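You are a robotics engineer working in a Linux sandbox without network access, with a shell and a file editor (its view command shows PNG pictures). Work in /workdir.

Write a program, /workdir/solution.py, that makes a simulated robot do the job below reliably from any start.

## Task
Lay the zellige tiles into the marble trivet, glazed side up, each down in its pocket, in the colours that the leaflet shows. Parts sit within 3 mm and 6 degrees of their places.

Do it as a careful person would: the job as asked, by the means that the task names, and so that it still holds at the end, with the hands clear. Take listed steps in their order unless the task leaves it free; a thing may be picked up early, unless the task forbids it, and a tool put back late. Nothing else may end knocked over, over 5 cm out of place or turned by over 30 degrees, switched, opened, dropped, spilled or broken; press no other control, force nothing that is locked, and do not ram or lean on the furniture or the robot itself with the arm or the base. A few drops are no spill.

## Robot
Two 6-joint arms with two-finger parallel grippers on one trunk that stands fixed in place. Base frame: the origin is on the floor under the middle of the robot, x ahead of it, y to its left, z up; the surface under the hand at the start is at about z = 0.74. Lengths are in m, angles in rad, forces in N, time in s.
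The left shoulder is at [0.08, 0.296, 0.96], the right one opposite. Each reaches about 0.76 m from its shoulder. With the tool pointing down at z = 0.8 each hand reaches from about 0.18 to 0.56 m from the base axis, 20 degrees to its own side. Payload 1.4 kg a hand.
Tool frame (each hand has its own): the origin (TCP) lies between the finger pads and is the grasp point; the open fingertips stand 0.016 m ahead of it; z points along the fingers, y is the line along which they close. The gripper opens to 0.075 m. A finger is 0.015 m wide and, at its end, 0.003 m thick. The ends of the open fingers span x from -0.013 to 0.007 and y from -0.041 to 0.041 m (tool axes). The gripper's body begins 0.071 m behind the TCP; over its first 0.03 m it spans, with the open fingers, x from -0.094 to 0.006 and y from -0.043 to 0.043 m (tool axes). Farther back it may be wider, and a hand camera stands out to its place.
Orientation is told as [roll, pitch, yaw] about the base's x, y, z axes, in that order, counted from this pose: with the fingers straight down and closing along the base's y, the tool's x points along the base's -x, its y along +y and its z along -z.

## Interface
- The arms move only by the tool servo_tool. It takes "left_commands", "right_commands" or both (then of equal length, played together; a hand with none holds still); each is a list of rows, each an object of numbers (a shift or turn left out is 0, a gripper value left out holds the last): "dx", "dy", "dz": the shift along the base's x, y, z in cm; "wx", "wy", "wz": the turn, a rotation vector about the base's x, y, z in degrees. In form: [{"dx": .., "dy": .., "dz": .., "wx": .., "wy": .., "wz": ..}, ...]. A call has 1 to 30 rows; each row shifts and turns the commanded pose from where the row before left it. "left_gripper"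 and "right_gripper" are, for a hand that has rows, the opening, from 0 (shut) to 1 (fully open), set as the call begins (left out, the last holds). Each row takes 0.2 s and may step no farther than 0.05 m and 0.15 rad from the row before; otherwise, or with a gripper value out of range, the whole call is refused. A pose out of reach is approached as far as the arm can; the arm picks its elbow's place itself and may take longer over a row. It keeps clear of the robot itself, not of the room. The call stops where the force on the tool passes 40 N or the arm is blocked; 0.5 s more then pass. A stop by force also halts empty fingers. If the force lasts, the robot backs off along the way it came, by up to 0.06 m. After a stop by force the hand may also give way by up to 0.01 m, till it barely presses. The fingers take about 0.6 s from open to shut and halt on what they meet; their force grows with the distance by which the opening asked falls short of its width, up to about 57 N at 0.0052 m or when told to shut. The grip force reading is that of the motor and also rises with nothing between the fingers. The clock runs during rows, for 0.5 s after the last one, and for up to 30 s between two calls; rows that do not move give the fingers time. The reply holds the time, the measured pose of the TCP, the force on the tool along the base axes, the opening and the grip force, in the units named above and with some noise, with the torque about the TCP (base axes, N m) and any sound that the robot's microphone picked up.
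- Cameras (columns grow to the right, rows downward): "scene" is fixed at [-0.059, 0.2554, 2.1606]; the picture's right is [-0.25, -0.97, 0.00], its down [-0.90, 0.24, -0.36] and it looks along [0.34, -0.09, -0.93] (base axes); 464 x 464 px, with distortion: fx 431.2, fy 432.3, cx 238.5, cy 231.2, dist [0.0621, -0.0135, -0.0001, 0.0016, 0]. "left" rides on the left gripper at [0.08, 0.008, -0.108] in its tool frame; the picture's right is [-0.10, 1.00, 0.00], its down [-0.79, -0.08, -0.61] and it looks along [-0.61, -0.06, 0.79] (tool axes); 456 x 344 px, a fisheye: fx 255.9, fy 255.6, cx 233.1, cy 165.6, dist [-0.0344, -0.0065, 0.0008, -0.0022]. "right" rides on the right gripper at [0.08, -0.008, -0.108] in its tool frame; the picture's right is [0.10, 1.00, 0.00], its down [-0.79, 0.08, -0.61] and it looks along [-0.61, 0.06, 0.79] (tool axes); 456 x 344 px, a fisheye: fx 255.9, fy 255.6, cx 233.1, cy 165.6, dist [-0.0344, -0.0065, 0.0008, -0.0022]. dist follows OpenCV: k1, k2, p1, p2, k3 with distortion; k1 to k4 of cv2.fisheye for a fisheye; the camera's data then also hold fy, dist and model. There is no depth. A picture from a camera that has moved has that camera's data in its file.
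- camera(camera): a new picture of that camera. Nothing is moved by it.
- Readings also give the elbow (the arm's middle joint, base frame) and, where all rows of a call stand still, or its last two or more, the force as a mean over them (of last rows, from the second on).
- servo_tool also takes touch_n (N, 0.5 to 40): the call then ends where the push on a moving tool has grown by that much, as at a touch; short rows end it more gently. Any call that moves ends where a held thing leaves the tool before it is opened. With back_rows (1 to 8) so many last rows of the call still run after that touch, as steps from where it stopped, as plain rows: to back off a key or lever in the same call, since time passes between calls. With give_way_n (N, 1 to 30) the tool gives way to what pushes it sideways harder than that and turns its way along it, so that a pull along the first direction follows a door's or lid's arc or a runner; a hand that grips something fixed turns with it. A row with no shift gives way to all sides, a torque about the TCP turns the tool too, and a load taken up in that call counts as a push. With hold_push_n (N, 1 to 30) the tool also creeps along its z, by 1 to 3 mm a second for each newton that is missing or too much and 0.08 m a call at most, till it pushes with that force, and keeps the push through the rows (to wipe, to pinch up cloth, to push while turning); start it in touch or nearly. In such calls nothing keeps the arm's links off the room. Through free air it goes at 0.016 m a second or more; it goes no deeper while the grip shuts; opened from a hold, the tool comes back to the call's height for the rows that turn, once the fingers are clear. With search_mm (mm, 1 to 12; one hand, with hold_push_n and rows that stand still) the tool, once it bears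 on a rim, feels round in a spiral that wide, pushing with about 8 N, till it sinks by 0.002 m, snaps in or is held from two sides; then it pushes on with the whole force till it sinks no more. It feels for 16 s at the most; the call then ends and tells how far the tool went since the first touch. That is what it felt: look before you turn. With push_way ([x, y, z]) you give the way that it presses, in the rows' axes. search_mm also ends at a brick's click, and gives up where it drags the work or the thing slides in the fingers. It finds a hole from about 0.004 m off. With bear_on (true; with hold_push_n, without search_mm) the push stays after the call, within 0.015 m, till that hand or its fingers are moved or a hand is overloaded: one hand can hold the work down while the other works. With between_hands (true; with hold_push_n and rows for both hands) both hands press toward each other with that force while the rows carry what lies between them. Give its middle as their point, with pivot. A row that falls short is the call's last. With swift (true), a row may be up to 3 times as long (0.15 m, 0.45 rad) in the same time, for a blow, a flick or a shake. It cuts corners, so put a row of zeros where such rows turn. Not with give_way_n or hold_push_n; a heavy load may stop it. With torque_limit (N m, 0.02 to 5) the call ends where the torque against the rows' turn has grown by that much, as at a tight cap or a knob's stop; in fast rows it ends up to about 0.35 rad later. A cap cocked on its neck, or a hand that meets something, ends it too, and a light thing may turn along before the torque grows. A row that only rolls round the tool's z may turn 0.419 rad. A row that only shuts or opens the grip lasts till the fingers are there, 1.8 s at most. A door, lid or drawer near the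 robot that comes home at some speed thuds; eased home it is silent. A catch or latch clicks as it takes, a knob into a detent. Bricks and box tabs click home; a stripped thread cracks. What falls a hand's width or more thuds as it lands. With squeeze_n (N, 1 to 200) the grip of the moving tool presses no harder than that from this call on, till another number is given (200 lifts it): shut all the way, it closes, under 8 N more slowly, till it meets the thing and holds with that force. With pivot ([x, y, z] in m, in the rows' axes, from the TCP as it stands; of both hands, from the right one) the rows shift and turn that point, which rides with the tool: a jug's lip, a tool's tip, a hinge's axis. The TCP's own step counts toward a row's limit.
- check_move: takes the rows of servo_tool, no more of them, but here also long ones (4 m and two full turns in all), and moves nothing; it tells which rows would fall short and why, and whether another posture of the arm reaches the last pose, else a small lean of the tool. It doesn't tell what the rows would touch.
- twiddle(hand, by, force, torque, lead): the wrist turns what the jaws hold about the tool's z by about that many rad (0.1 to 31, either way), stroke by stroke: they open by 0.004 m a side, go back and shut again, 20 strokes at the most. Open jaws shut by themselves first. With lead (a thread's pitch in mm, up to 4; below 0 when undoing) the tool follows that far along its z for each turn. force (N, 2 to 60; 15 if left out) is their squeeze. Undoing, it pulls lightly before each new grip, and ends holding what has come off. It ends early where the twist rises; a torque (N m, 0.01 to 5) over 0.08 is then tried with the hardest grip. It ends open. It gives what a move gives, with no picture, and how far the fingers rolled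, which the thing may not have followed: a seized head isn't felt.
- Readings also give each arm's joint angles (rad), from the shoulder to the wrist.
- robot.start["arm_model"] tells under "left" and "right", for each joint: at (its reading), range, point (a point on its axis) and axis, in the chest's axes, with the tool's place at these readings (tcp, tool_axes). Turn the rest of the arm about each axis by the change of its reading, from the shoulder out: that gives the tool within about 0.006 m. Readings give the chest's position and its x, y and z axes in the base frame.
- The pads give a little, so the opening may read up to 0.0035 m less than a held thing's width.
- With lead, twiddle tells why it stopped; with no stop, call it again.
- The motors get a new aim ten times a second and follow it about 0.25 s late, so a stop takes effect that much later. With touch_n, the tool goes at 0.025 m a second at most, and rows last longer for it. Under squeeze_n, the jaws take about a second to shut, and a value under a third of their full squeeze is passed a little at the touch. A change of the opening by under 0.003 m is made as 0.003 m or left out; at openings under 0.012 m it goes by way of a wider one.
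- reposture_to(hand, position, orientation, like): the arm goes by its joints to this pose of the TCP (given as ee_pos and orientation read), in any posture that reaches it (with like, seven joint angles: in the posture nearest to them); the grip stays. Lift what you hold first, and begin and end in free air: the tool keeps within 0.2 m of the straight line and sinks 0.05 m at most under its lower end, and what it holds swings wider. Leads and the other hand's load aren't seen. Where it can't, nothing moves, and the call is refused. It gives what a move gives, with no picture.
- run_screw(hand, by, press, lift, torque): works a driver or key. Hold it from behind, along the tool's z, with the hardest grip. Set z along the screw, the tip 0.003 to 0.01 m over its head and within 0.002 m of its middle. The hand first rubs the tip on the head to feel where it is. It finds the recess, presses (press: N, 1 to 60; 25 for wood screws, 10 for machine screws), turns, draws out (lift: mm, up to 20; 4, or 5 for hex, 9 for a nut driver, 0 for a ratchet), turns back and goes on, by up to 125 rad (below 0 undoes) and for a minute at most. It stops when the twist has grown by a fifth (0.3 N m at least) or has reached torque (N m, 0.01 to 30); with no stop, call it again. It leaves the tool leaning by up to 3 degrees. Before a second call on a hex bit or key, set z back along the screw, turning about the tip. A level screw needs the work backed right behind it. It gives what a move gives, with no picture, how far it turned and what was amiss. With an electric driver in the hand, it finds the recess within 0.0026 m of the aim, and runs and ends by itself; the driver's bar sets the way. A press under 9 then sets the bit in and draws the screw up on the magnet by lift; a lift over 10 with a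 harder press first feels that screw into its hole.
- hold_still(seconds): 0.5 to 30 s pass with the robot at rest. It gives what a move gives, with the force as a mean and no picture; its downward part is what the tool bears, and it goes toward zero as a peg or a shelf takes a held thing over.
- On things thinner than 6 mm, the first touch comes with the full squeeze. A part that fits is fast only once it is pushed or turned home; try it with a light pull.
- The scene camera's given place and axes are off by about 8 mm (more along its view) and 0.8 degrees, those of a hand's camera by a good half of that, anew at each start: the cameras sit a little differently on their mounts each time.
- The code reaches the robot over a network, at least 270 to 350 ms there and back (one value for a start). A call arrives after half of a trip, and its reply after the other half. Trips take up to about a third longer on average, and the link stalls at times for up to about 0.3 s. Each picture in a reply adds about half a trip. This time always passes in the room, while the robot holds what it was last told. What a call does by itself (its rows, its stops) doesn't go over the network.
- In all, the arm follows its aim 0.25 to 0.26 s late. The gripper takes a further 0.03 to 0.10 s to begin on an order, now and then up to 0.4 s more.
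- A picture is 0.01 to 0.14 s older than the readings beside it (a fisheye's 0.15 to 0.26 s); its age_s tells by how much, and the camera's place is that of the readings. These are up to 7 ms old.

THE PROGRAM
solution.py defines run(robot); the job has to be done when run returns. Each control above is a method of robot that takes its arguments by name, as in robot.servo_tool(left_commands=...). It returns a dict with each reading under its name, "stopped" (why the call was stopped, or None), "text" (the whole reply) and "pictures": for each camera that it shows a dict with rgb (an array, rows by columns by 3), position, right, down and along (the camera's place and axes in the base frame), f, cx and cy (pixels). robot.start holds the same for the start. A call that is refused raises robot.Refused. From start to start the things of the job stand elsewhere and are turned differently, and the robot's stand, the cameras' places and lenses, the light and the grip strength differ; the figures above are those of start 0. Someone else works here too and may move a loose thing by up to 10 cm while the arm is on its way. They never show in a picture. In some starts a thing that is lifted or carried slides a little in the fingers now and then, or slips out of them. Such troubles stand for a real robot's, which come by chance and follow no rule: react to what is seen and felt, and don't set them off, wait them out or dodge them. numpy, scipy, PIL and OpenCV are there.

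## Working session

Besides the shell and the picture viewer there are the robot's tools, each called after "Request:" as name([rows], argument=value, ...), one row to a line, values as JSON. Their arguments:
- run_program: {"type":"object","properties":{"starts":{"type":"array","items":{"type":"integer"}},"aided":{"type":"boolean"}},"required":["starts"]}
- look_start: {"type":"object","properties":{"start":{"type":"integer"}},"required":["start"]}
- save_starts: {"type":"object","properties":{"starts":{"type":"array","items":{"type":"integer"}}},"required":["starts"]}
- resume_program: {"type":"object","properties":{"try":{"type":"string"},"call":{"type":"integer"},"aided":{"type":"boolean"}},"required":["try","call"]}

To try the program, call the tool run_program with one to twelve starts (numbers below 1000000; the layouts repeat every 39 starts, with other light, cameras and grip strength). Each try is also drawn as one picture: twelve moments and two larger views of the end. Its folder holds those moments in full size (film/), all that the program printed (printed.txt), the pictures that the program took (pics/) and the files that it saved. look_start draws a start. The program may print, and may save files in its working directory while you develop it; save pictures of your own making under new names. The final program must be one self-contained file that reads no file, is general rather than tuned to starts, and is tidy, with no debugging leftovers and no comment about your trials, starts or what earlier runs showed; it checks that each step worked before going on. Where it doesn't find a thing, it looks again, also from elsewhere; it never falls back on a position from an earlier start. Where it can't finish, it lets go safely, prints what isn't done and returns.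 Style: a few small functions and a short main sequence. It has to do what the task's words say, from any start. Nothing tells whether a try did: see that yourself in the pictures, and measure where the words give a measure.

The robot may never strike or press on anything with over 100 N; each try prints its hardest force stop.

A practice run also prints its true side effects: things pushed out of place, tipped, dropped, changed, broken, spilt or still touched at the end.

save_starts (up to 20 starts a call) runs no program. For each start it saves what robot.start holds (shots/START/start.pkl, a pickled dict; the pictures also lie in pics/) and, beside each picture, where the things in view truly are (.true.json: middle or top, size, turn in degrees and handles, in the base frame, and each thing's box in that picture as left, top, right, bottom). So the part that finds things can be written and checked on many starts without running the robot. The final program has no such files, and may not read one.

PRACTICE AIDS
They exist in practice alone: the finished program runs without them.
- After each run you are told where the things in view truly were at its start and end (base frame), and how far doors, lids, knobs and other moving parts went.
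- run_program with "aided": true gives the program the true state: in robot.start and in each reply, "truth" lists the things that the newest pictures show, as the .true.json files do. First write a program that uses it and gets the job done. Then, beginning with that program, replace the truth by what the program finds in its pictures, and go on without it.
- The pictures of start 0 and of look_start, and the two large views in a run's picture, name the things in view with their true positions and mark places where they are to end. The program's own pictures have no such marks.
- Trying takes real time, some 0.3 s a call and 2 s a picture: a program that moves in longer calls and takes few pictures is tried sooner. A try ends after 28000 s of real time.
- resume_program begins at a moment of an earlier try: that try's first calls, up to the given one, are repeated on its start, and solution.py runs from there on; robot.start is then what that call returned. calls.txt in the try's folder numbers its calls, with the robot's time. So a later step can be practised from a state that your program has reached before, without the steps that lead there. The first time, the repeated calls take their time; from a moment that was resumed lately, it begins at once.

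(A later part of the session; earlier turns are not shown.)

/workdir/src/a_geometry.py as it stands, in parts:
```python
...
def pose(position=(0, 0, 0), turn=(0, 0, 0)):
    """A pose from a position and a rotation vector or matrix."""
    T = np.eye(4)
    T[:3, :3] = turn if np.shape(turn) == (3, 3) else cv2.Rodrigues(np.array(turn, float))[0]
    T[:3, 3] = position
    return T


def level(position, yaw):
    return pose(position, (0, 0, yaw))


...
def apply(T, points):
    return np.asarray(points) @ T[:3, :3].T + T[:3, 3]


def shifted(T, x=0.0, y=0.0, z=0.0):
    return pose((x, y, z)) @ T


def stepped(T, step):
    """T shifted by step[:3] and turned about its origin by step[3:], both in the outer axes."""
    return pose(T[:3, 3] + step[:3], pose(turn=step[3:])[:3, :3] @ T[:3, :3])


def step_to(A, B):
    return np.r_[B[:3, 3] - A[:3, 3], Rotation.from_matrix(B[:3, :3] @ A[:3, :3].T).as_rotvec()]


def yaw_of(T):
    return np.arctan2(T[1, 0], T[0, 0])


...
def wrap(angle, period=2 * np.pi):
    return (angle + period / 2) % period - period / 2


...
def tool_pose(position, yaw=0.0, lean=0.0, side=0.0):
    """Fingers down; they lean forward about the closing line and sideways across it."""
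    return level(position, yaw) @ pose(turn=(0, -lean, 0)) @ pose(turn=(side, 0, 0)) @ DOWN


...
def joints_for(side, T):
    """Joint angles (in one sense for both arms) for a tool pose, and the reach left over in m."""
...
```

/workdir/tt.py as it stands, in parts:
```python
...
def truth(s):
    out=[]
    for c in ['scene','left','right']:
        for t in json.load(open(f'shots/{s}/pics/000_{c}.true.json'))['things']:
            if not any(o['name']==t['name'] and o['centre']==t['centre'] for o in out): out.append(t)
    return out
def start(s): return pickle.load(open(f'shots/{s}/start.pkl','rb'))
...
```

View /workdir/v/a.png

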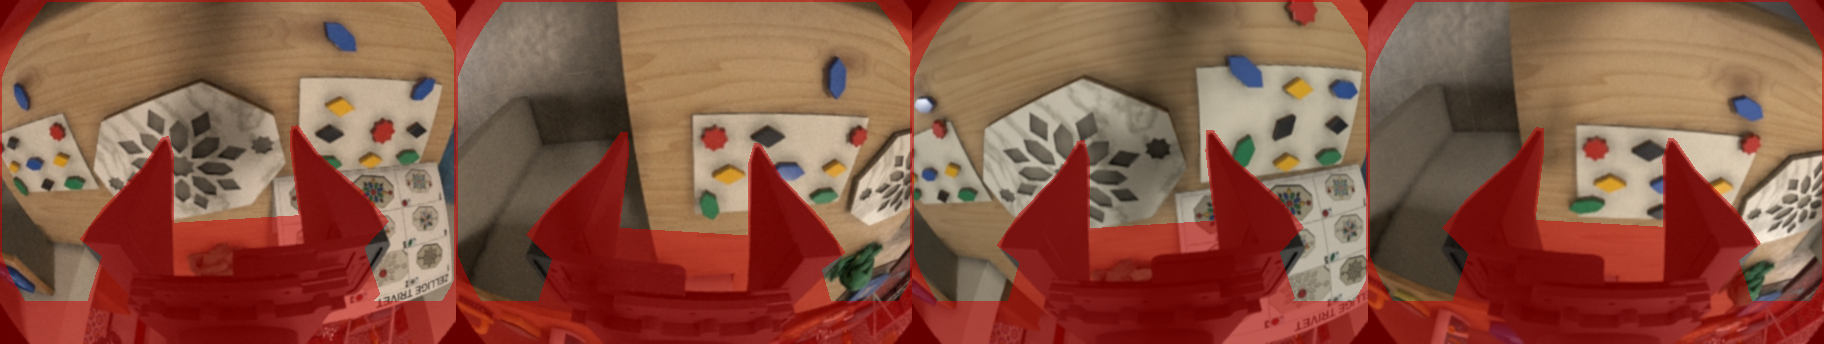

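```bash
cd /workdir && ls && ls runs src v | head -100 && cat src/a_geometry.py
```

```text
base.py
cam.py
e.py
fitfing.py
fitgeo.py
kin.py
lib.py
pics
runs
shots
solution.py
src
start0
t1.py
tt.py
v
runs:
003_start3
004_start0
005_start0
006_start0
007_start0
008_start0
009_start0
010_start2
010_start8

src:
a_geometry.py
b_vision.py

v:
a.png
g0.png
g1.png
g2.png
g3.png
g4.png
g5.png
g6.png
h0.png
h1.png
h2.png
h3.png
s0.png
s1.png
s2.png
s3.png
"""Lays the zellige tiles into the marble trivet, step by step as the leaflet shows."""
import itertools

import cv2
import numpy as np
from scipy.ndimage import map_coordinates
from scipy.optimize import least_squares
from scipy.spatial.transform import Rotation

MM = 1e-3
DEG = np.pi / 180


# ---------------------------------------------------------------- poses (4 x 4 matrices)

def pose(position=(0, 0, 0), turn=(0, 0, 0)):
    """A pose from a position and a rotation vector or matrix."""
    T = np.eye(4)
    T[:3, :3] = turn if np.shape(turn) == (3, 3) else cv2.Rodrigues(np.array(turn, float))[0]
    T[:3, 3] = position
    return T


def level(position, yaw):
    return pose(position, (0, 0, yaw))


def inv(T):
    return pose(-T[:3, :3].T @ T[:3, 3], T[:3, :3].T)


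def apply(T, points):
    return np.asarray(points) @ T[:3, :3].T + T[:3, 3]


def shifted(T, x=0.0, y=0.0, z=0.0):
    return pose((x, y, z)) @ T


def stepped(T, step):
    """T shifted by step[:3] and turned about its origin by step[3:], both in the outer axes."""
    return pose(T[:3, 3] + step[:3], pose(turn=step[3:])[:3, :3] @ T[:3, :3])


def step_to(A, B):
    return np.r_[B[:3, 3] - A[:3, 3], Rotation.from_matrix(B[:3, :3] @ A[:3, :3].T).as_rotvec()]


def yaw_of(T):
    return np.arctan2(T[1, 0], T[0, 0])


def tilt_of(T):
    return np.arccos(np.clip(T[2, 2], -1, 1))


def apart(A, B):
    return np.hypot(*(A[:2, 3] - B[:2, 3]))


def wrap(angle, period=2 * np.pi):
    return (angle + period / 2) % period - period / 2


DOWN = pose(turn=np.diag([-1.0, 1.0, -1.0]))


def tool_pose(position, yaw=0.0, lean=0.0, side=0.0):
    """Fingers down; they lean forward about the closing line and sideways across it."""
    return level(position, yaw) @ pose(turn=(0, -lean, 0)) @ pose(turn=(side, 0, 0)) @ DOWN


# ---------------------------------------------------------------- the arm's links

UPPER_ARM, FOREARM, FOREARM_BEND = 0.264, np.hypot(0.245, 0.06), np.arctan2(0.06, 0.245)
WRIST, TCP_AHEAD, TCP_ASIDE = 0.074, 0.1663, 0.044


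def joints_for(side, T):
    """Joint angles (in one sense for both arms) for a tool pose, and the reach left over in m."""
    centre = T[:3, 3] - TCP_AHEAD * T[:3, 2] - TCP_ASIDE * T[:3, 0] - (0.06, 0.3 * side, 0.96)
    swing = np.arctan2(centre[1], centre[0])
    c, s = np.cos(swing), np.sin(swing)
    x, _, z = (np.array([[c, s, 0], [-s, c, 0], [0, 0, 1]]) @ T[:3, :3]).T
    pitch = np.arctan2(z[0], z[2]) % (2 * np.pi)
    out = np.hypot(centre[0], centre[1]) - 0.02 - WRIST * np.sin(pitch)
    up = centre[2] - WRIST * np.cos(pitch)
    span = np.hypot(out, up)
    elbow = np.arccos(np.clip((span**2 - UPPER_ARM**2 - FOREARM**2) / (2 * UPPER_ARM * FOREARM), -1, 1))
    shoulder = np.arctan2(out, up) - np.arctan2(FOREARM * np.sin(elbow), UPPER_ARM + FOREARM * np.cos(elbow))
    elbow += FOREARM_BEND
    c, s = np.cos(pitch), np.sin(pitch)
    roll = np.arctan2(x[1] * (s * z[0] + c * z[2]) - z[1] * (s * x[0] + c * x[2]), c * x[0] - s * x[2])
    angles = np.array([swing, shoulder, elbow, pitch - shoulder - elbow, np.arcsin(np.clip(z[1], -1, 1)), roll])
    return angles, UPPER_ARM + FOREARM - span


def tool_for(side, q):
    T = level((0.06, 0.3 * side, 0.96), q[0]) @ pose((0.02, 0, 0), (0, q[1], 0))
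    T = T @ pose((0, 0, UPPER_ARM), (0, q[2], 0)) @ pose((-0.06, 0, 0.245), (0, q[3], 0))
    return T @ pose((0, 0, WRIST), (-q[4], 0, 0)) @ pose(turn=(0, 0, q[5])) @ pose((TCP_ASIDE, 0, TCP_AHEAD))


# ---------------------------------------------------------------- the trivet and its tiles

TABLE_Z, TRIVET_Z = 0.74, 0.76


def star(tip):
    angles = np.arange(16) * np.pi / 8
    return np.c_[np.cos(angles), np.sin(angles)] * np.tile([tip, 0.7654 * tip], 8)[:, None]


def grown(polygon, by):
    """An anticlockwise polygon with each side moved outward."""
    along = np.roll(polygon, -1, 0) - polygon
    out = along[:, ::-1] * (1, -1) / np.linalg.norm(along, axis=1)[:, None]
    before = np.roll(out, 1, 0)
    return polygon + by * (out + before) / (1 + (out * before).sum(1))[:, None]


def lifted(polygon, z=0.0):
    return np.c_[polygon, np.full(len(polygon), z)]


OUTLINE = {"large star": star(27 * MM), "small star": star(20 * MM),
           "petal": np.array([(34, 0), (16, 15), (-16, 15), (-34, 0), (-16, -15), (16, -15)]) * MM,
           "diamond": np.array([(27, 0), (0, 17), (-27, 0), (0, -17)]) * MM}
SYMMETRY = {"large star": np.pi / 4, "small star": np.pi / 4, "petal": np.pi, "diamond": np.pi}
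RIM = np.array([(185, 50), (97, 138), (-97, 138), (-185, 50), (-185, -50), (-97, -138), (97, -138), (185, -50)]) * MM

# The leaflet's steps: shape, colour, and the pockets' distance from the middle and angles from the long axis.
LEAFLET = [("large star", "red", 0.0, [0]),
           ("petal", "blue", 64 * MM, [22.5, 112.5, 202.5, 292.5]),
           ("petal", "green", 64 * MM, [67.5, 157.5, 247.5, 337.5]),
           ("diamond", "yellow", 99 * MM, [0, 90, 180, 270]),
           ("diamond", "black", 99 * MM, [45, 135, 225, 315]),
           ("small star", "red", 154 * MM, [0, 180])]


class Pocket:
    def __init__(self, shape, colour, radius, angle):
        self.shape, self.colour, self.filled = shape, colour, False
        self.name = f"{colour} {shape} at {angle} degrees"
        self.place = level((0, 0, 0), angle * DEG) @ pose((radius, 0, 0))
        self.outline = apply(self.place, lifted(grown(OUTLINE[shape], 0.42 * MM)))


def all_pockets():
    return [Pocket(shape, colour, radius, a) for shape, colour, radius, angles in LEAFLET for a in angles]
```

```bash
cd /workdir && cat src/b_vision.py && cat lib.py tt.py t1.py && cat base.py && cat e.py
```

```text
# ---------------------------------------------------------------- pictures and edge fitting

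class View:
    """One picture, with the camera's pose as it was read."""

    def __init__(self, picture):
        self.lens = picture
        self.rgb = cv2.GaussianBlur(np.asarray(picture["rgb"], np.float32), (0, 0), 0.6)
        self.grey = self.rgb.mean(2)
        u, _, v = np.linalg.svd(np.array([picture["right"], picture["down"], picture["along"]], float).T)
        self.camera = pose(picture["position"], u @ v)
        self.free = np.ones(self.grey.shape, np.uint8)
        self.free[[0, 1, -2, -1]] = self.free[:, [0, 1, -2, -1]] = 0

    def pixels(self, points):
        """Where points given in the camera's frame appear."""
        x, y, z = np.moveaxis(points, -1, 0)
        k, r = self.lens["dist"], np.hypot(x, y) + 1e-12
        if self.lens["model"] == "fisheye":
            a = np.minimum(np.arctan2(r, z), 1.3)
            scale = a * (1 + a**2 * (k[0] + a**2 * (k[1] + a**2 * (k[2] + a**2 * k[3])))) / r
        else:
            a = np.minimum(r / np.maximum(z, 1e-6), 1.2)
            scale = a * (1 + a**2 * (k[0] + a**2 * (k[1] + a**2 * k[4]))) / r
        return np.stack([self.lens["f"] * x * scale + self.lens["cx"], self.lens["fy"] * y * scale + self.lens["cy"]], -1)

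    def shows(self, uv):
        return sample(self.free, uv, 0) > 0

    def from_above(self, image, area, z, cell):
        """The image laid out on a level plane (rows along x, columns along y), and which cells it shows."""
        x, y = np.meshgrid(np.arange(area[0], area[1], cell), np.arange(area[2], area[3], cell), indexing="ij")
        uv = self.pixels(apply(inv(self.camera), np.stack([x, y, np.full_like(x, z)], -1))).astype(np.float32)
        return cv2.remap(image, uv, None, cv2.INTER_LINEAR), cv2.remap(self.free, uv, None, cv2.INTER_NEAREST) > 0


def sample(image, uv, order=1):
    return map_coordinates(image, [uv[..., 1], uv[..., 0]], order=order)


def edge_points(start, end, outward, spacing):
    """Rows of point, direction and outward direction along a straight edge."""
    start, end = np.asarray(start, float), np.asarray(end, float)
    length = np.linalg.norm(end - start)
    return [(p, (end - start) / length, outward) for p in np.linspace(start, end, max(3, int(length / spacing) + 2))[1:-1]]


def sides(polygon):
    for a, b in zip(polygon, np.roll(polygon, -1, 0)):
        yield a, b, np.cross(b - a, (0, 0, 1)) / np.linalg.norm(b - a)


def polygon_edges(polygon, spacing):
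    return np.array([row for side in sides(polygon) for row in edge_points(*side, spacing)])


def edges_in_picture(view, edges, T):
    """Pixels and outward normals of the edges of a thing at pose T in the camera's frame."""
    uv, ahead, outside = (view.pixels(apply(T, edges[:, 0] + 1e-4 * d)) for d in (0, edges[:, 1], edges[:, 2]))
    normal = (ahead - uv)[:, ::-1] * (1, -1)
    normal *= (np.sign((normal * (outside - uv)).sum(1)) / np.linalg.norm(normal, axis=1))[:, None]
    return uv, normal


def steepest_rise(image, uv, normal, reach):
    """How far along each normal the image rises most steeply, and by how much a pixel."""
    steps = np.arange(-reach - 1, reach + 1.01, 0.5)
    values = sample(image, uv[:, None] + normal[:, None] * steps[:, None])
    rise = values[:, 2:] - values[:, :-2]
    best = rise[:, 1:-1].argmax(1) + 1
    a, b, c = (rise[np.arange(len(uv)), best + k] for k in (-1, 0, 1))
    offset = steps[best + 1] + 0.25 * (a - c) / np.minimum(a - 2 * b + c, -1e-6)
    return np.clip(offset, -reach - 1, reach + 1), np.where((b >= a) & (b >= c), b, 0)


def fit_edges(view, image, edges_at, T, reaches, least_rise, prior=None):
    """Refines a pose (camera frame) till the edges lie where the image rises outward.

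    prior(T) gives further residuals. Returns the pose and the share of the visible edges that fit."""
    share = 0.0
    for reach in reaches:
        edges = edges_at(T)
        uv, normal = edges_in_picture(view, edges, T)
        visible = view.shows(uv + 2 * normal) & view.shows(uv - 2 * normal)
        offset, rise = steepest_rise(image, uv, normal, reach)
        used = visible & (rise > least_rise)
        if used.sum() < 12:
            return T, 0.0
        points, goal, normal = edges[used, 0], (uv + normal * offset[:, None])[used], normal[used]

        def misses(T):
            miss = ((view.pixels(apply(T, points)) - goal) * normal).sum(1)
            return miss if prior is None else np.r_[miss, prior(T)]

        for _ in range(4):
            miss = misses(T)
            slopes = np.array([misses(stepped(T, d)) - miss for d in 1e-5 * np.eye(6)]).T / 1e-5
            weight = 1 / (1 + (miss / (0.25 * reach)) ** 2)
            weight[len(points):] = 1
            T = stepped(T, -np.linalg.solve(slopes.T * weight @ slopes + np.eye(6), slopes.T * weight @ miss))
        share = (abs(misses(T)[:len(points)]) < 0.8).sum() / visible.sum()
    return T, share


# ---------------------------------------------------------------- the hand in its own camera

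def nominal_mount(side):
    along = np.array([-0.6096, -0.0592 * side, 0.7905])
    right = np.cross(along, (0, 0, 1))
    right /= np.linalg.norm(right)
    return pose((0.08, 0.008 * side, -0.108), np.array([right, np.cross(along, right), along]).T)


FINGER_BACK = np.array([(7.35, 2.6, 11.7), (8.2, 6.55, -14.2), (8.7, 18.5, -44.3)]) * MM
FINGER_PAD = np.array([(-21.2, 0.26, -4.3), (-52.0, 2.2, -39.3)]) * MM
FINGER_END = np.array([(6.7, 0.2, 14.7), (6.7, 2.2, 14.7)]) * MM


def finger_edges(opening):
    rows = (edge_points(*FINGER_BACK[:2], (0, 1, 0), 3 * MM) + edge_points(*FINGER_BACK[1:], (0, 1, 0), 2 * MM)
            + edge_points(*FINGER_PAD, (0, -1, 0), 2.5 * MM) + edge_points(*FINGER_END, (0, 0, 1), 0.5 * MM))
    edges = np.array(rows)
    edges[:, 0, 1] += opening / 2
    return np.r_[edges, edges * (1, -1, 1)]


def find_mount(view, side, opening):
    """The camera's true pose on the hand, from the outline of the fingers; and how well that fits."""
    edges, nominal = finger_edges(opening), inv(nominal_mount(side))
    _, normal = edges_in_picture(view, edges, nominal)
    steps = np.arange(-14, 14.1) * MM
    shifts = np.array(list(itertools.product(steps[2:-2], steps[2:-2], steps[::2])))
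    uv = view.pixels(apply(nominal, edges[:, 0]) + shifts[:, None])
    contrast = np.log((sample(view.grey, uv + 2 * normal) + 10) / (sample(view.grey, uv - 2 * normal) + 10))
    guess = shifted(nominal, *shifts[contrast.clip(-0.5, 0.7).mean(1).argmax()])
    tool, share = fit_edges(view, view.grey, lambda T: edges, guess, (3, 2, 1.5, 1.5), 6,
                            lambda T: step_to(nominal, T)[3:] * 60)
    return inv(tool), share


def hide_hand(view, mount, opening):
    """Marks the pixels that the fingers and the gripper's body cover."""
    finger = np.array([(8, -0.7, 16), (8, 3.4, 16), (-7, -0.7, 16), (-7, 3.4, 16), (8.5, 7.3, -14), (-30, 0, -14)]) * MM
    root = np.array([(8.5, 7.3, -14), (-30, 0, -14), (8.5, 0, -14), (9, 20, -44), (-58, 1.5, -44), (9, 1, -44)]) * MM
    base = np.array([(9, 20, -44), (-58, 1.5, -44), (9, 1, -44), (9, 25, -62), (9, 0, -62), (-80, 2, -62)]) * MM
    parts = [(part + (0, opening / 2, 0)) * (1, s, 1) for part in (finger, root, base) for s in (1, -1)]
    parts.append(np.array([(x, y, z) for x in (9, -90) for y in np.linspace(-48, 48, 7) for z in (-62, -90)]) * MM)
    parts.append(np.array([(x, y, z) for x in (9, -5) for y in np.linspace(-55, 55, 7) for z in (-55, -62)]) * MM)
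    for part in parts:
        hull = cv2.convexHull(np.round(16 * view.pixels(apply(inv(mount), part))).astype(np.int32))
        cv2.fillConvexPoly(view.free, hull, 0, shift=4)
    rows, columns = np.indices(view.free.shape)
    view.free[(np.hypot(columns - view.lens["cx"], rows - view.lens["cy"]) > 0.97 * view.lens["f"]) | (rows > 300)] = 0


# ---------------------------------------------------------------- finding the trivet

WORKTOP = (0.10, 0.86, -0.72, 0.74)
POCKET_EDGES = [polygon_edges(pocket.outline, 4 * MM) for pocket in all_pockets()]
RIM_EDGES = polygon_edges(lifted(RIM), 8 * MM) * np.array([1, 1, -1])[:, None]


def fit_trivet(view, T, pockets, reaches=(6, 4, 2, 1.5)):
    """The trivet's pose in the camera's frame, from the rims of its empty pockets and its own rim."""
    edges = np.concatenate([RIM_EDGES] + [e for e, pocket in zip(POCKET_EDGES, pockets) if not pocket.filled])
    return fit_edges(view, view.grey, lambda T: edges, T, reaches, 3)


def trivet_guesses(view, cell=2.5 * MM):
    """Poses (base frame) at which the pattern of dark pockets matches the picture best."""
    grey, shown = view.from_above(np.log(view.grey + 10), WORKTOP, TRIVET_Z, cell)
    shown = shown.astype(np.float32)
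    mean = cv2.GaussianBlur(grey * shown, (0, 0), 6) / (cv2.GaussianBlur(shown, (0, 0), 6) + 1e-6)
    dark, half, found = np.clip(mean - grey, -0.2, 0.2) * shown, 72, []
    for yaw in np.arange(0, 45, 3) * DEG:
        pattern = np.zeros((2 * half + 1, 2 * half + 1), np.float32)
        for pocket in all_pockets()[:17]:
            corners = apply(level((0, 0, 0), yaw), pocket.outline)[:, 1::-1] / cell + half
            cv2.fillPoly(pattern, [np.round(16 * corners).astype(np.int32)], 1, shift=4)
        score = cv2.filter2D(dark, -1, pattern - cv2.GaussianBlur(pattern, (0, 0), 6), borderType=cv2.BORDER_CONSTANT)
        i, j = np.unravel_index(score.argmax(), score.shape)
        found.append((score.max(), (WORKTOP[0] + i * cell, WORKTOP[2] + j * cell, TRIVET_Z), yaw))
    _, position, yaw = max(found)
    return [level(position, yaw + k * np.pi / 4) for k in range(4)]


def find_trivet(view, pockets):
    """The trivet's pose in the camera's frame and how well it fits, with no guess given."""
    fits = [fit_trivet(view, inv(view.camera) @ guess, pockets, (7, 5, 4, 3, 2, 1.5)) for guess in trivet_guesses(view)]
    return max(fits, key=lambda fit: fit[1])
import glob as _g, os as _o
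exec(''.join(open(f).read() for f in sorted(_g.glob(_o.path.dirname(_o.path.abspath(__file__))+'/src/*.py'))))
np.set_printoptions(precision=3,suppress=True,linewidth=170)
import json, pickle, numpy as np
def truth(s):
    out=[]
    for c in ['scene','left','right']:
        for t in json.load(open(f'shots/{s}/pics/000_{c}.true.json'))['things']:
            if not any(o['name']==t['name'] and o['centre']==t['centre'] for o in out): out.append(t)
    return out
def start(s): return pickle.load(open(f'shots/{s}/start.pkl','rb'))
if __name__=='__main__':
    names={}
    for s in range(39):
        T=truth(s); d=start(s)
        tr=[t for t in T if 'trivet' in t['name']]
        for t in T: names.setdefault(t['name'],set()).add((tuple(t['size']),t['tilt'],tuple(t['foot_top_z'])))
        P=np.array([t['centre'] for t in T if 'tile' in t['name']])
        print(s,len(T),[(t['centre'],t['yaw']) for t in tr],P.min(0)[:2],P.max(0)[:2],d['left_ee_pos'],d['right_ee_pos'],d['chest position'])
    for k,v in names.items(): print(k,v)
from lib import *
from tt import *
import time
d=start(0)
for h,s in (('left',1),('right',-1)):
    T=pose(d[h+'_ee_pos'],Rotation.from_euler('xyz',d[h+'_orientation']).as_matrix())@DOWN@pose(turn=(.2,.3,.5)); q,_=joints_for(s,T); print(q,step_to(T,tool_for(s,q)))
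ims=[]
for s in range(0,39,2):
    d=start(s); t=[t for t in truth(s) if 'trivet' in t['name']][0]; o=[]
    for h,sd in (('left',1),('right',-1),('scene',0)):
        v=View(d['pictures'][h]); t0=time.time(); sh=0
        if sd: m,sh=find_mount(v,sd,.075); hide_hand(v,m,.075)
        T,share=find_trivet(v,all_pockets()); W=v.camera@T
        o.append(f"{h} {sh:.2f} | {share:.2f} {((W[:3,3]-t['centre']-(0,0,.01))*1e3).round()} {wrap(yaw_of(W)/DEG-t['yaw'],180):.0f}")
        if s<4 and sd: i=v.rgb.copy(); i[v.free==0]=i[v.free==0]*.5+(100,0,0); ims.append(i)
    print(s,*o,f'{time.time()-t0:.1f}s',sep='   ')
cv2.imwrite('v/a.png',np.hstack(ims)[...,::-1])
import numpy as np, pickle, time, cv2
from scipy.spatial.transform import Rotation as Rot
np.set_printoptions(precision=4,suppress=True,linewidth=170)
R0=np.diag([-1.,1,-1])
def rot(rpy): return Rot.from_euler('xyz',rpy).as_matrix()@R0
def deg(*a): return rot(np.radians(a))
def ik(h,p,R):
    s=1 if h=='left' else -1
    W=p-0.1663*R[:,2]-0.044*R[:,0]-[0.06,0.3*s,0.96]
    a=np.arctan2(W[1],W[0]); Rz=Rot.from_euler('z',-a).as_matrix(); L=Rz@R
    z=L[:,2]; phi=np.arctan2(z[0],z[2])%(2*np.pi); q5=np.arccos(np.clip(-s*z[1],-1,1))
    r=np.hypot(W[0],W[1])-0.02-0.074*np.sin(phi); hh=W[2]-0.074*np.cos(phi)
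    l1,l2,off=0.264,np.hypot(.06,.245),np.arctan2(.06,.245)
    c=(r*r+hh*hh-l1*l1-l2*l2)/(2*l1*l2)
    e=np.arccos(np.clip(c,-1,1)); q1=np.arctan2(r,hh)-np.arctan2(l2*np.sin(e),l1+l2*np.cos(e)); q3=e+off
    x0=np.array([np.cos(phi),0,-np.sin(phi)])
    q6=-np.arctan2(np.cross(x0,L[:,0])@z,x0@L[:,0])*s
    return np.array([-s*a,q1,0,q3,phi-q1-q3,q5,q6]),c
LOG=[]
class Arm:
    def __init__(s,robot,h):
        s.robot,s.h=robot,h; s.read(robot.start); s.cp,s.cR=s.p.copy(),s.R.copy()
    def read(s,r):
        h=s.h; s.r=r; s.p=np.array(r[h+'_ee_pos']); s.R=rot(r[h+'_orientation']); s.q=np.array(r[h+'_joint angles']); s.F=np.array(r[h+'_contact_force']); s.w=r[h+'_width']
    def show(s,tag):
        r=s.r; LOG.append((tag,r,s.cp.copy(),s.cR.copy()))
        print(f"{tag:12s} t={r['time']:.1f} cmd",s.cp,'err',np.round((s.p-s.cp)*1e3,1),np.round(np.degrees(Rot.from_matrix(s.R@s.cR.T).as_rotvec()),1),'dq',np.round((s.q-ik(s.h,s.cp,s.cR)[0])[[0,1,3,4,5,6]]*1e3).astype(int),'F',s.F,'w',s.w,r['stopped'] or '')
    def go(s,p,R=None,v=0.03,tag='go',rest=0,**k):
        p=np.array(p,float); R=s.cR if R is None else R
        w=Rot.from_matrix(R@s.cR.T).as_rotvec(); d=p-s.cp
        n=int(max(1,np.ceil(np.linalg.norm(d)/v),np.ceil(np.linalg.norm(w)/0.12)))
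        row=dict(zip(['dx','dy','dz','wx','wy','wz'],map(float,np.r_[d*100/n,np.degrees(w)/n])))
        if 'grip' in k: k[s.h+'_gripper']=k.pop('grip')
        s.read(s.robot.servo_tool(**{s.h+'_commands':[row]*n+[{'dx':0}]*rest},**k)); s.cp,s.cR=p,R; s.show(tag)
    def by(s,d,**k): s.go(s.cp+np.array(d)*1e-3,**k)
    def sync(s,p,R):
        s.read(s.robot.reposture_to(hand=s.h,position=list(map(float,p)),orientation=list(map(float,Rot.from_matrix(R@R0).as_euler('xyz'))))); s.cp,s.cR=np.array(p,float),R; s.show('repost')
    def still(s,t): s.read(s.robot.hold_still(seconds=t)); s.show('still')
    def cam(s,c=None):
        c=c or s.h; pic=s.robot.camera(camera=c)['pictures'][c]; LOG.append(('cam',pic,c,s.r)); return pic
def run(robot):
    try: main(robot)
    finally: pickle.dump(LOG,open('log.pkl','wb'))
def main(robot):
    T=[t for t in robot.start['truth'] if 'trivet' in t['name']][0]; c=np.array(T['centre'])
    for h,s in (('left',1),('right',-1)):
        a=Arm(robot,h); o=Arm(robot,'right' if h=='left' else 'left')
        if h=='left': o.go([0.28,-0.33,0.98],deg(0,0,0))
        y=np.radians(T['yaw']); Q=np.array([[np.cos(y),-np.sin(y)],[np.sin(y),np.cos(y)]])
        spot=c[:2]+Q@[-s*0.125,-0.07]
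        a.go([*spot,0.90],deg(0,0,0),rest=2)
        a.go([*spot,0.80],deg(0,0,0),rest=2)
        for g in (1,0.75,0.5,0.25,0): a.by([0,0,0],grip=g,rest=4); a.cam()
        a.by([0,0,-35],touch_n=4,v=0.003); a.cam()
        a.sync(a.p+[0,0,0.1],a.cR); a.go([0.28,0.33*s,0.98],deg(0,0,0))
```

```bash
cd /workdir && cat > src/c_arm.py <<'EOF'


# ---------------------------------------------------------------- moving the arms

FULL_OPENING = 75 * MM
LOWEST = np.array([-2.0, -1.5, 0.55, -1.47, -1.47, -1.98])
HIGHEST = np.array([2.0, 2.0, 2.95, 1.47, 1.47, 1.98])


def as_row(step):
    return dict(zip(("dx", "dy", "dz", "wx", "wy", "wz"), np.r_[step[:3] * 100, step[3:] / DEG].tolist()))


class Arm:
    """One arm: its last readings, and the pose that it was last told."""

    def __init__(self, robot, name):
        self.robot, self.name, self.side = robot, name, 1 if name == "left" else -1
        self.read(robot.start)
        self.command = self.reading

    def read(self, reply):
        turn = Rotation.from_euler("xyz", reply[self.name + "_orientation"]).as_matrix()
        self.reading = pose(reply[self.name + "_ee_pos"], turn) @ DOWN
        self.force = np.array(reply[self.name + "_contact_force"])
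        self.opening = reply[self.name + "_width"]
        self.stopped = reply.get("stopped")
        self.reply = reply

    def reaches(self, T):
        angles, spare = joints_for(self.side, T)
        return spare > 0 and (angles > LOWEST).all() and (angles < HIGHEST).all()

    def reset(self, T):
        """Goes to a pose whatever the arm was told before."""
        angles = Rotation.from_matrix((T @ DOWN)[:3, :3]).as_euler("xyz")
        self.read(self.robot.reposture_to(hand=self.name, position=T[:3, 3].tolist(), orientation=angles.tolist()))
        self.command = T

    def line(self, T, pace=30 * MM):
        step = step_to(self.command, T)
        count = int(max(np.linalg.norm(step[:3]) / pace, np.linalg.norm(step[3:]) / 0.12)) + 1
        return [stepped(self.command, step * (k + 1) / count) for k in range(count)]


def play(paths, rest=0, opening=None, **options):
    """Runs paths of equal length, one for each arm, and lets the arms settle for some rows."""
    for arm, path in paths.items():
        rows = [as_row(step_to(a, b)) for a, b in zip([arm.command] + path, path)]
        options[arm.name + "_commands"] = rows + [{"dx": 0.0}] * rest
        if opening is not None:
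            options[arm.name + "_gripper"] = float(np.clip(opening / FULL_OPENING, 0, 1))
    reply = arm.robot.servo_tool(**options)
    for arm, path in paths.items():
        arm.read(reply)
        arm.command = path[-1] if path else arm.command
EOF
cat > e.py <<'EOF'

np.set_printoptions(precision=1,suppress=True,linewidth=170)
def show(tag,arms):
    print(tag,*[f"| {a.name[0]} {a.reading[:3,3]*1e3} e{step_to(a.command,a.reading)*([1e3]*3+[1/DEG]*3)} F{a.force} w{a.opening*1e3:.1f}" for a in arms],arms[0].stopped or '')
def run(robot):
    t=[t for t in robot.start['truth'] if 'trivet' in t['name']][0]
    W=level(np.array(t['centre'])+(0,0,.01),t['yaw']*DEG)
    arms=[Arm(robot,'left'),Arm(robot,'right')]
    for a in arms:
        ends=[apply(W,(s*0.1745,0,0)) for s in (1,-1)]; p=max(ends,key=lambda p:p[1]*a.side)
        yaw=wrap(yaw_of(W)+np.pi/2,np.pi)
        lean=[l for l in np.arange(0,40,5)*DEG if a.reaches(tool_pose(p+(0,0,.04),yaw,l))][0]
        T=tool_pose(p,yaw,lean)@pose((0,0,-0.016)); print(a.name,lean/DEG)
        a.reset(shifted(T,z=0.08))
        play({a:a.line(shifted(T,z=0.012))},rest=4,opening=0.042)
        play({a:a.line(stepped(a.command,step_to(a.reading,shifted(T,z=0.012))))},rest=3); show('above',[a])
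        off=step_to(a.reading,a.command)
        play({a:a.line(shifted(a.command,z=-0.03),2*MM)},touch_n=4)
        a.command=stepped(a.reading,off); show('touch',[a])
        play({a:[]},rest=5,opening=0); show('grip',[a])
        robot.camera(camera=a.name)
    def both(d,n=2,rest=2):
        play({a:[shifted(a.command,*(np.array(d)*MM*(k+1)/n)) for k in range(n)] for a in arms},rest=rest); show(str(d),arms)
        return arms[0].stopped
    for i in range(5):
        if both((0,0,5)): break
        if max(-a.force[2] for a in arms)>17: break
    for i in range(14):
        if both((-10,0,0),n=3): break
    for a in arms: robot.camera(camera=a.name)
    for a in arms: a.goal=a.reading
    play({a:[stepped(a.command,step_to(a.command,a.goal)*(k+1)/10) for k in range(10)] for a in arms},rest=2); show('relax',arms)
    play({a:[] for a in arms},rest=4,opening=0.03); show('open',arms)
    both((0,0,80),n=5)
EOF
cat src/*.py e.py > solution.py; python3 -c "
from tt import *
for s in (0,1,2,3): print([t for t in truth(s) if 'trivet' in t['name']])"
```

```text
[{'name': 'marble trivet', 'centre': [0.51, 0.13, 0.75], 'size': [0.37, 0.276, 0.02], 'yaw': -78.0, 'tilt': 0, 'foot_top_z': [0.74, 0.76], 'box': [170, 173, 277, 264]}]
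[{'name': 'marble trivet', 'centre': [0.56, 0.08, 0.75], 'size': [0.37, 0.276, 0.02], 'yaw': -78.0, 'tilt': 0, 'foot_top_z': [0.74, 0.76], 'box': [206, 191, 344, 290]}]
[{'name': 'marble trivet', 'centre': [0.51, 0.03, 0.75], 'size': [0.37, 0.276, 0.02], 'yaw': -78.0, 'tilt': 0, 'foot_top_z': [0.74, 0.76], 'box': [191, 177, 293, 268]}]
[{'name': 'marble trivet', 'centre': [0.51, 0.03, 0.75], 'size': [0.37, 0.276, 0.02], 'yaw': -78.0, 'tilt': 0, 'foot_top_z': [0.74, 0.76], 'box': [193, 167, 322, 275]}]
```

Request:
run_program(starts=[0], aided=true)

```text
start 0: the program ran to its end; ended at 54 s after 30 calls; force stops 0; side effects: none; picture: runs/011_start0/film.png
truly, at the start (base frame, m): marble trivet middle [0.51, 0.13, 0.75], turned -78.0 degrees; large star tile middle [0.465, 0.511, 0.756], turned 96.0 degrees; petal tile middle [0.373, 0.588, 0.756], turned -47.0 degrees; diamond tile middle [0.412, 0.413, 0.756], turned -95.0 degrees; petal tile middle [0.533, 0.6, 0.756], turned -90.0 degrees; diamond tile middle [0.533, -0.24, 0.756], turned -87.0 degrees; petal tile middle [0.296, 0.409, 0.748], turned 50.0 degrees; diamond tile middle [0.465, -0.14, 0.756], turned -87.0 degrees; petal tile middle [0.533, 0.4, 0.756], turned -93.0 degrees; diamond tile middle [0.465, 0.6, 0.756], turned -87.0 degrees; petal tile middle [0.465, -0.24, 0.756], turned -93.0 degrees; diamond tile middle [0.465, -0.34, 0.756], turned -90.0 degrees; petal tile middle [0.533, -0.14, 0.756], turned -90.0 degrees; diamond tile middle [0.465, 0.4, 0.756], turned -90.0 degrees; petal tile middle [0.301, -0.182, 0.748], turned -171.0 degrees; diamond tile middle [0.533, 0.5, 0.756], turned -87.0 degrees
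truly, at the end (base frame, m): marble trivet middle [0.413, 0.126, 0.75], turned -79.0 degrees; large star tile middle [0.465, 0.511, 0.756], turned 96.0 degrees; petal tile middle [0.373, 0.588, 0.756], turned -47.0 degrees; diamond tile middle [0.412, 0.413, 0.756], turned -95.0 degrees; petal tile middle [0.533, 0.6, 0.756], turned -90.0 degrees; diamond tile middle [0.533, -0.24, 0.756], turned -87.0 degrees; petal tile middle [0.296, 0.409, 0.748], turned 50.0 degrees; diamond tile middle [0.465, -0.14, 0.756], turned -87.0 degrees; petal tile middle [0.533, 0.4, 0.756], turned -93.0 degrees; diamond tile middle [0.465, 0.6, 0.756], turned -87.0 degrees; petal tile middle [0.465, -0.24, 0.756], turned -93.0 degrees; diamond tile middle [0.465, -0.34, 0.756], turned -90.0 degrees; petal tile middle [0.533, -0.14, 0.756], turned -90.0 degrees; diamond tile middle [0.465, 0.4, 0.756], turned -90.0 degrees; petal tile middle [0.301, -0.182, 0.748], turned -171.0 degrees; diamond tile middle [0.533, 0.5, 0.756], turned -87.0 degrees
0.5  0.7  1. ] F[ -9.9  -4.2 -15. ] w16.2 
(-10, 0, 0) | l [470.7 301.9 771.2] e[  6.4   2.6 -10.8   0.7  -1.2  -0.8] F[  9.8  -0.6 -17.3] w16.0 | r [536.7 -42.2 776.2] e[ 5.1 -0.6 -8.2 -0.3 -1.   1. ] F[ 11.    5.9 -11. ] w16.2 
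(-10, 0, 0) | l [460.5 301.4 771. ] e[  6.2   2.1 -11.    0.7  -1.2  -0.4] F[  7.9  -0.7 -18.4] w16.0 | r [527.7 -41.7 776.2] e[ 6.1 -0.1 -8.2 -0.2 -1.3  1.4] F[ 11.    6.  -11.3] w16.2 
(-10, 0, 0) | l [450.  300.9 771.6] e[  5.7   1.6 -10.4   0.6  -0.9  -0.4] F[  8.2  -1.9 -18.2] w16.0 | r [517.6 -41.2 776.2] e[ 6.   0.4 -8.2 -0.3 -1.4  1.4] F[ 11.3   5.6 -12.2] w16.2 
(-10, 0, 0) | l [439.8 300.5 771.2] e[  5.5   1.2 -10.8   0.5  -0.9  -0.5] F[  7.5  -1.4 -19. ] w16.0 | r [506.9 -41.6 776.4] e[ 5.3  0.  -8.  -0.3 -1.4  1.3] F[ 10.    5.8 -12.2] w16.2 
(-10, 0, 0) | l [429.8 300.4 771.9] e[  5.5   1.1 -10.1   0.5  -0.9  -0.5] F[  7.5  -0.9 -19.2] w16.0 | r [496.9 -42.  776.1] e[ 5.3 -0.4 -8.3 -0.2 -1.2  1.1] F[  9.1   5.6 -12.9] w16.2 
(-10, 0, 0) | l [419.2 300.2 772.4] e[ 4.9  0.9 -9.6  0.5 -0.8 -0.7] F[  6.3  -1.8 -19.2] w16.0 | r [484.8 -42.7 776.4] e[ 3.2 -1.1 -8.  -0.3 -0.8  0.9] F[  8.5   5.8 -14. ] w16.2 
(-10, 0, 0) | l [407.1 300.1 773.2] e[ 2.8  0.8 -8.8  0.5 -0.5 -0.8] F[  6.9  -2.3 -19.7] w16.0 | r [473.2 -43.3 776.1] e[ 1.6 -1.7 -8.3 -0.4 -0.3  1. ] F[  7.1   6.3 -15.6] w16.2 
(-10, 0, 0) | l [397.9 300.4 773.9] e[ 3.6  1.1 -8.1  0.5 -0.5 -0.9] F[  6.3  -1.7 -19.7] w16.0 | r [462.4 -42.9 775.8] e[ 0.8 -1.3 -8.6 -0.4 -0.1  1. ] F[  7.2   4.3 -13.4] w16.2 
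(-10, 0, 0) | l [387.9 300.7 773.8] e[ 3.6  1.4 -8.2  0.5 -0.4 -0.9] F[  6.6  -2.9 -19.7] w16.0 | r [452.1 -42.8 775.6] e[ 0.5 -1.2 -8.8 -0.4  0.   1.1] F[  8.5   5.4 -15.8] w16.0 
(-10, 0, 0) | l [375.8 301.1 780.1] e[ 1.5  1.8 -1.9  0.6  0.2 -1. ] F[ 0.4  0.4 -0.7] w0.0 | r [441.1 -43.4 774.1] e[ -0.5  -1.8 -10.3  -0.6   0.3   1.1] F[ 1.4  1.  -5. ] w16.0 stopped in row 5 (left hand): the held thing left the tool; the commanded pose is now the measured one
relax | l [377.8 302.  779. ] e[ 2.   0.9 -1.1  0.3 -0.1 -0.1] F[ 0.1 -0.1  0.9] w0.0 | r [440.7 -44.5 771.6] e[-0.4 -1.1 -2.5 -0.4  0.4  0.5] F[-5.1 -2.5 11. ] w16.0 
open | l [376.1 302.8 778.2] e[ 0.3  1.7 -1.9  0.3  0.2 -0.5] F[-0.8  0.5 -0.4] w30.0 | r [440.7 -46.4 771.4] e[-0.4 -3.  -2.7 -0.8  0.4  0.7] F[-0.4 -0.7 11. ] w30.0 
(0, 0, 80) | l [375.9 301.9 856.2] e[ 0.1  0.8 -3.9  0.3  0.2 -0.7] F[ 0.5 -0.3 -2.1] w30.0 | r [442.8 -45.2 843.4] e[  1.7  -1.8 -10.7  -0.4  -0.2   0.9] F[ 0.6  0.3 -1.5] w30.0
```

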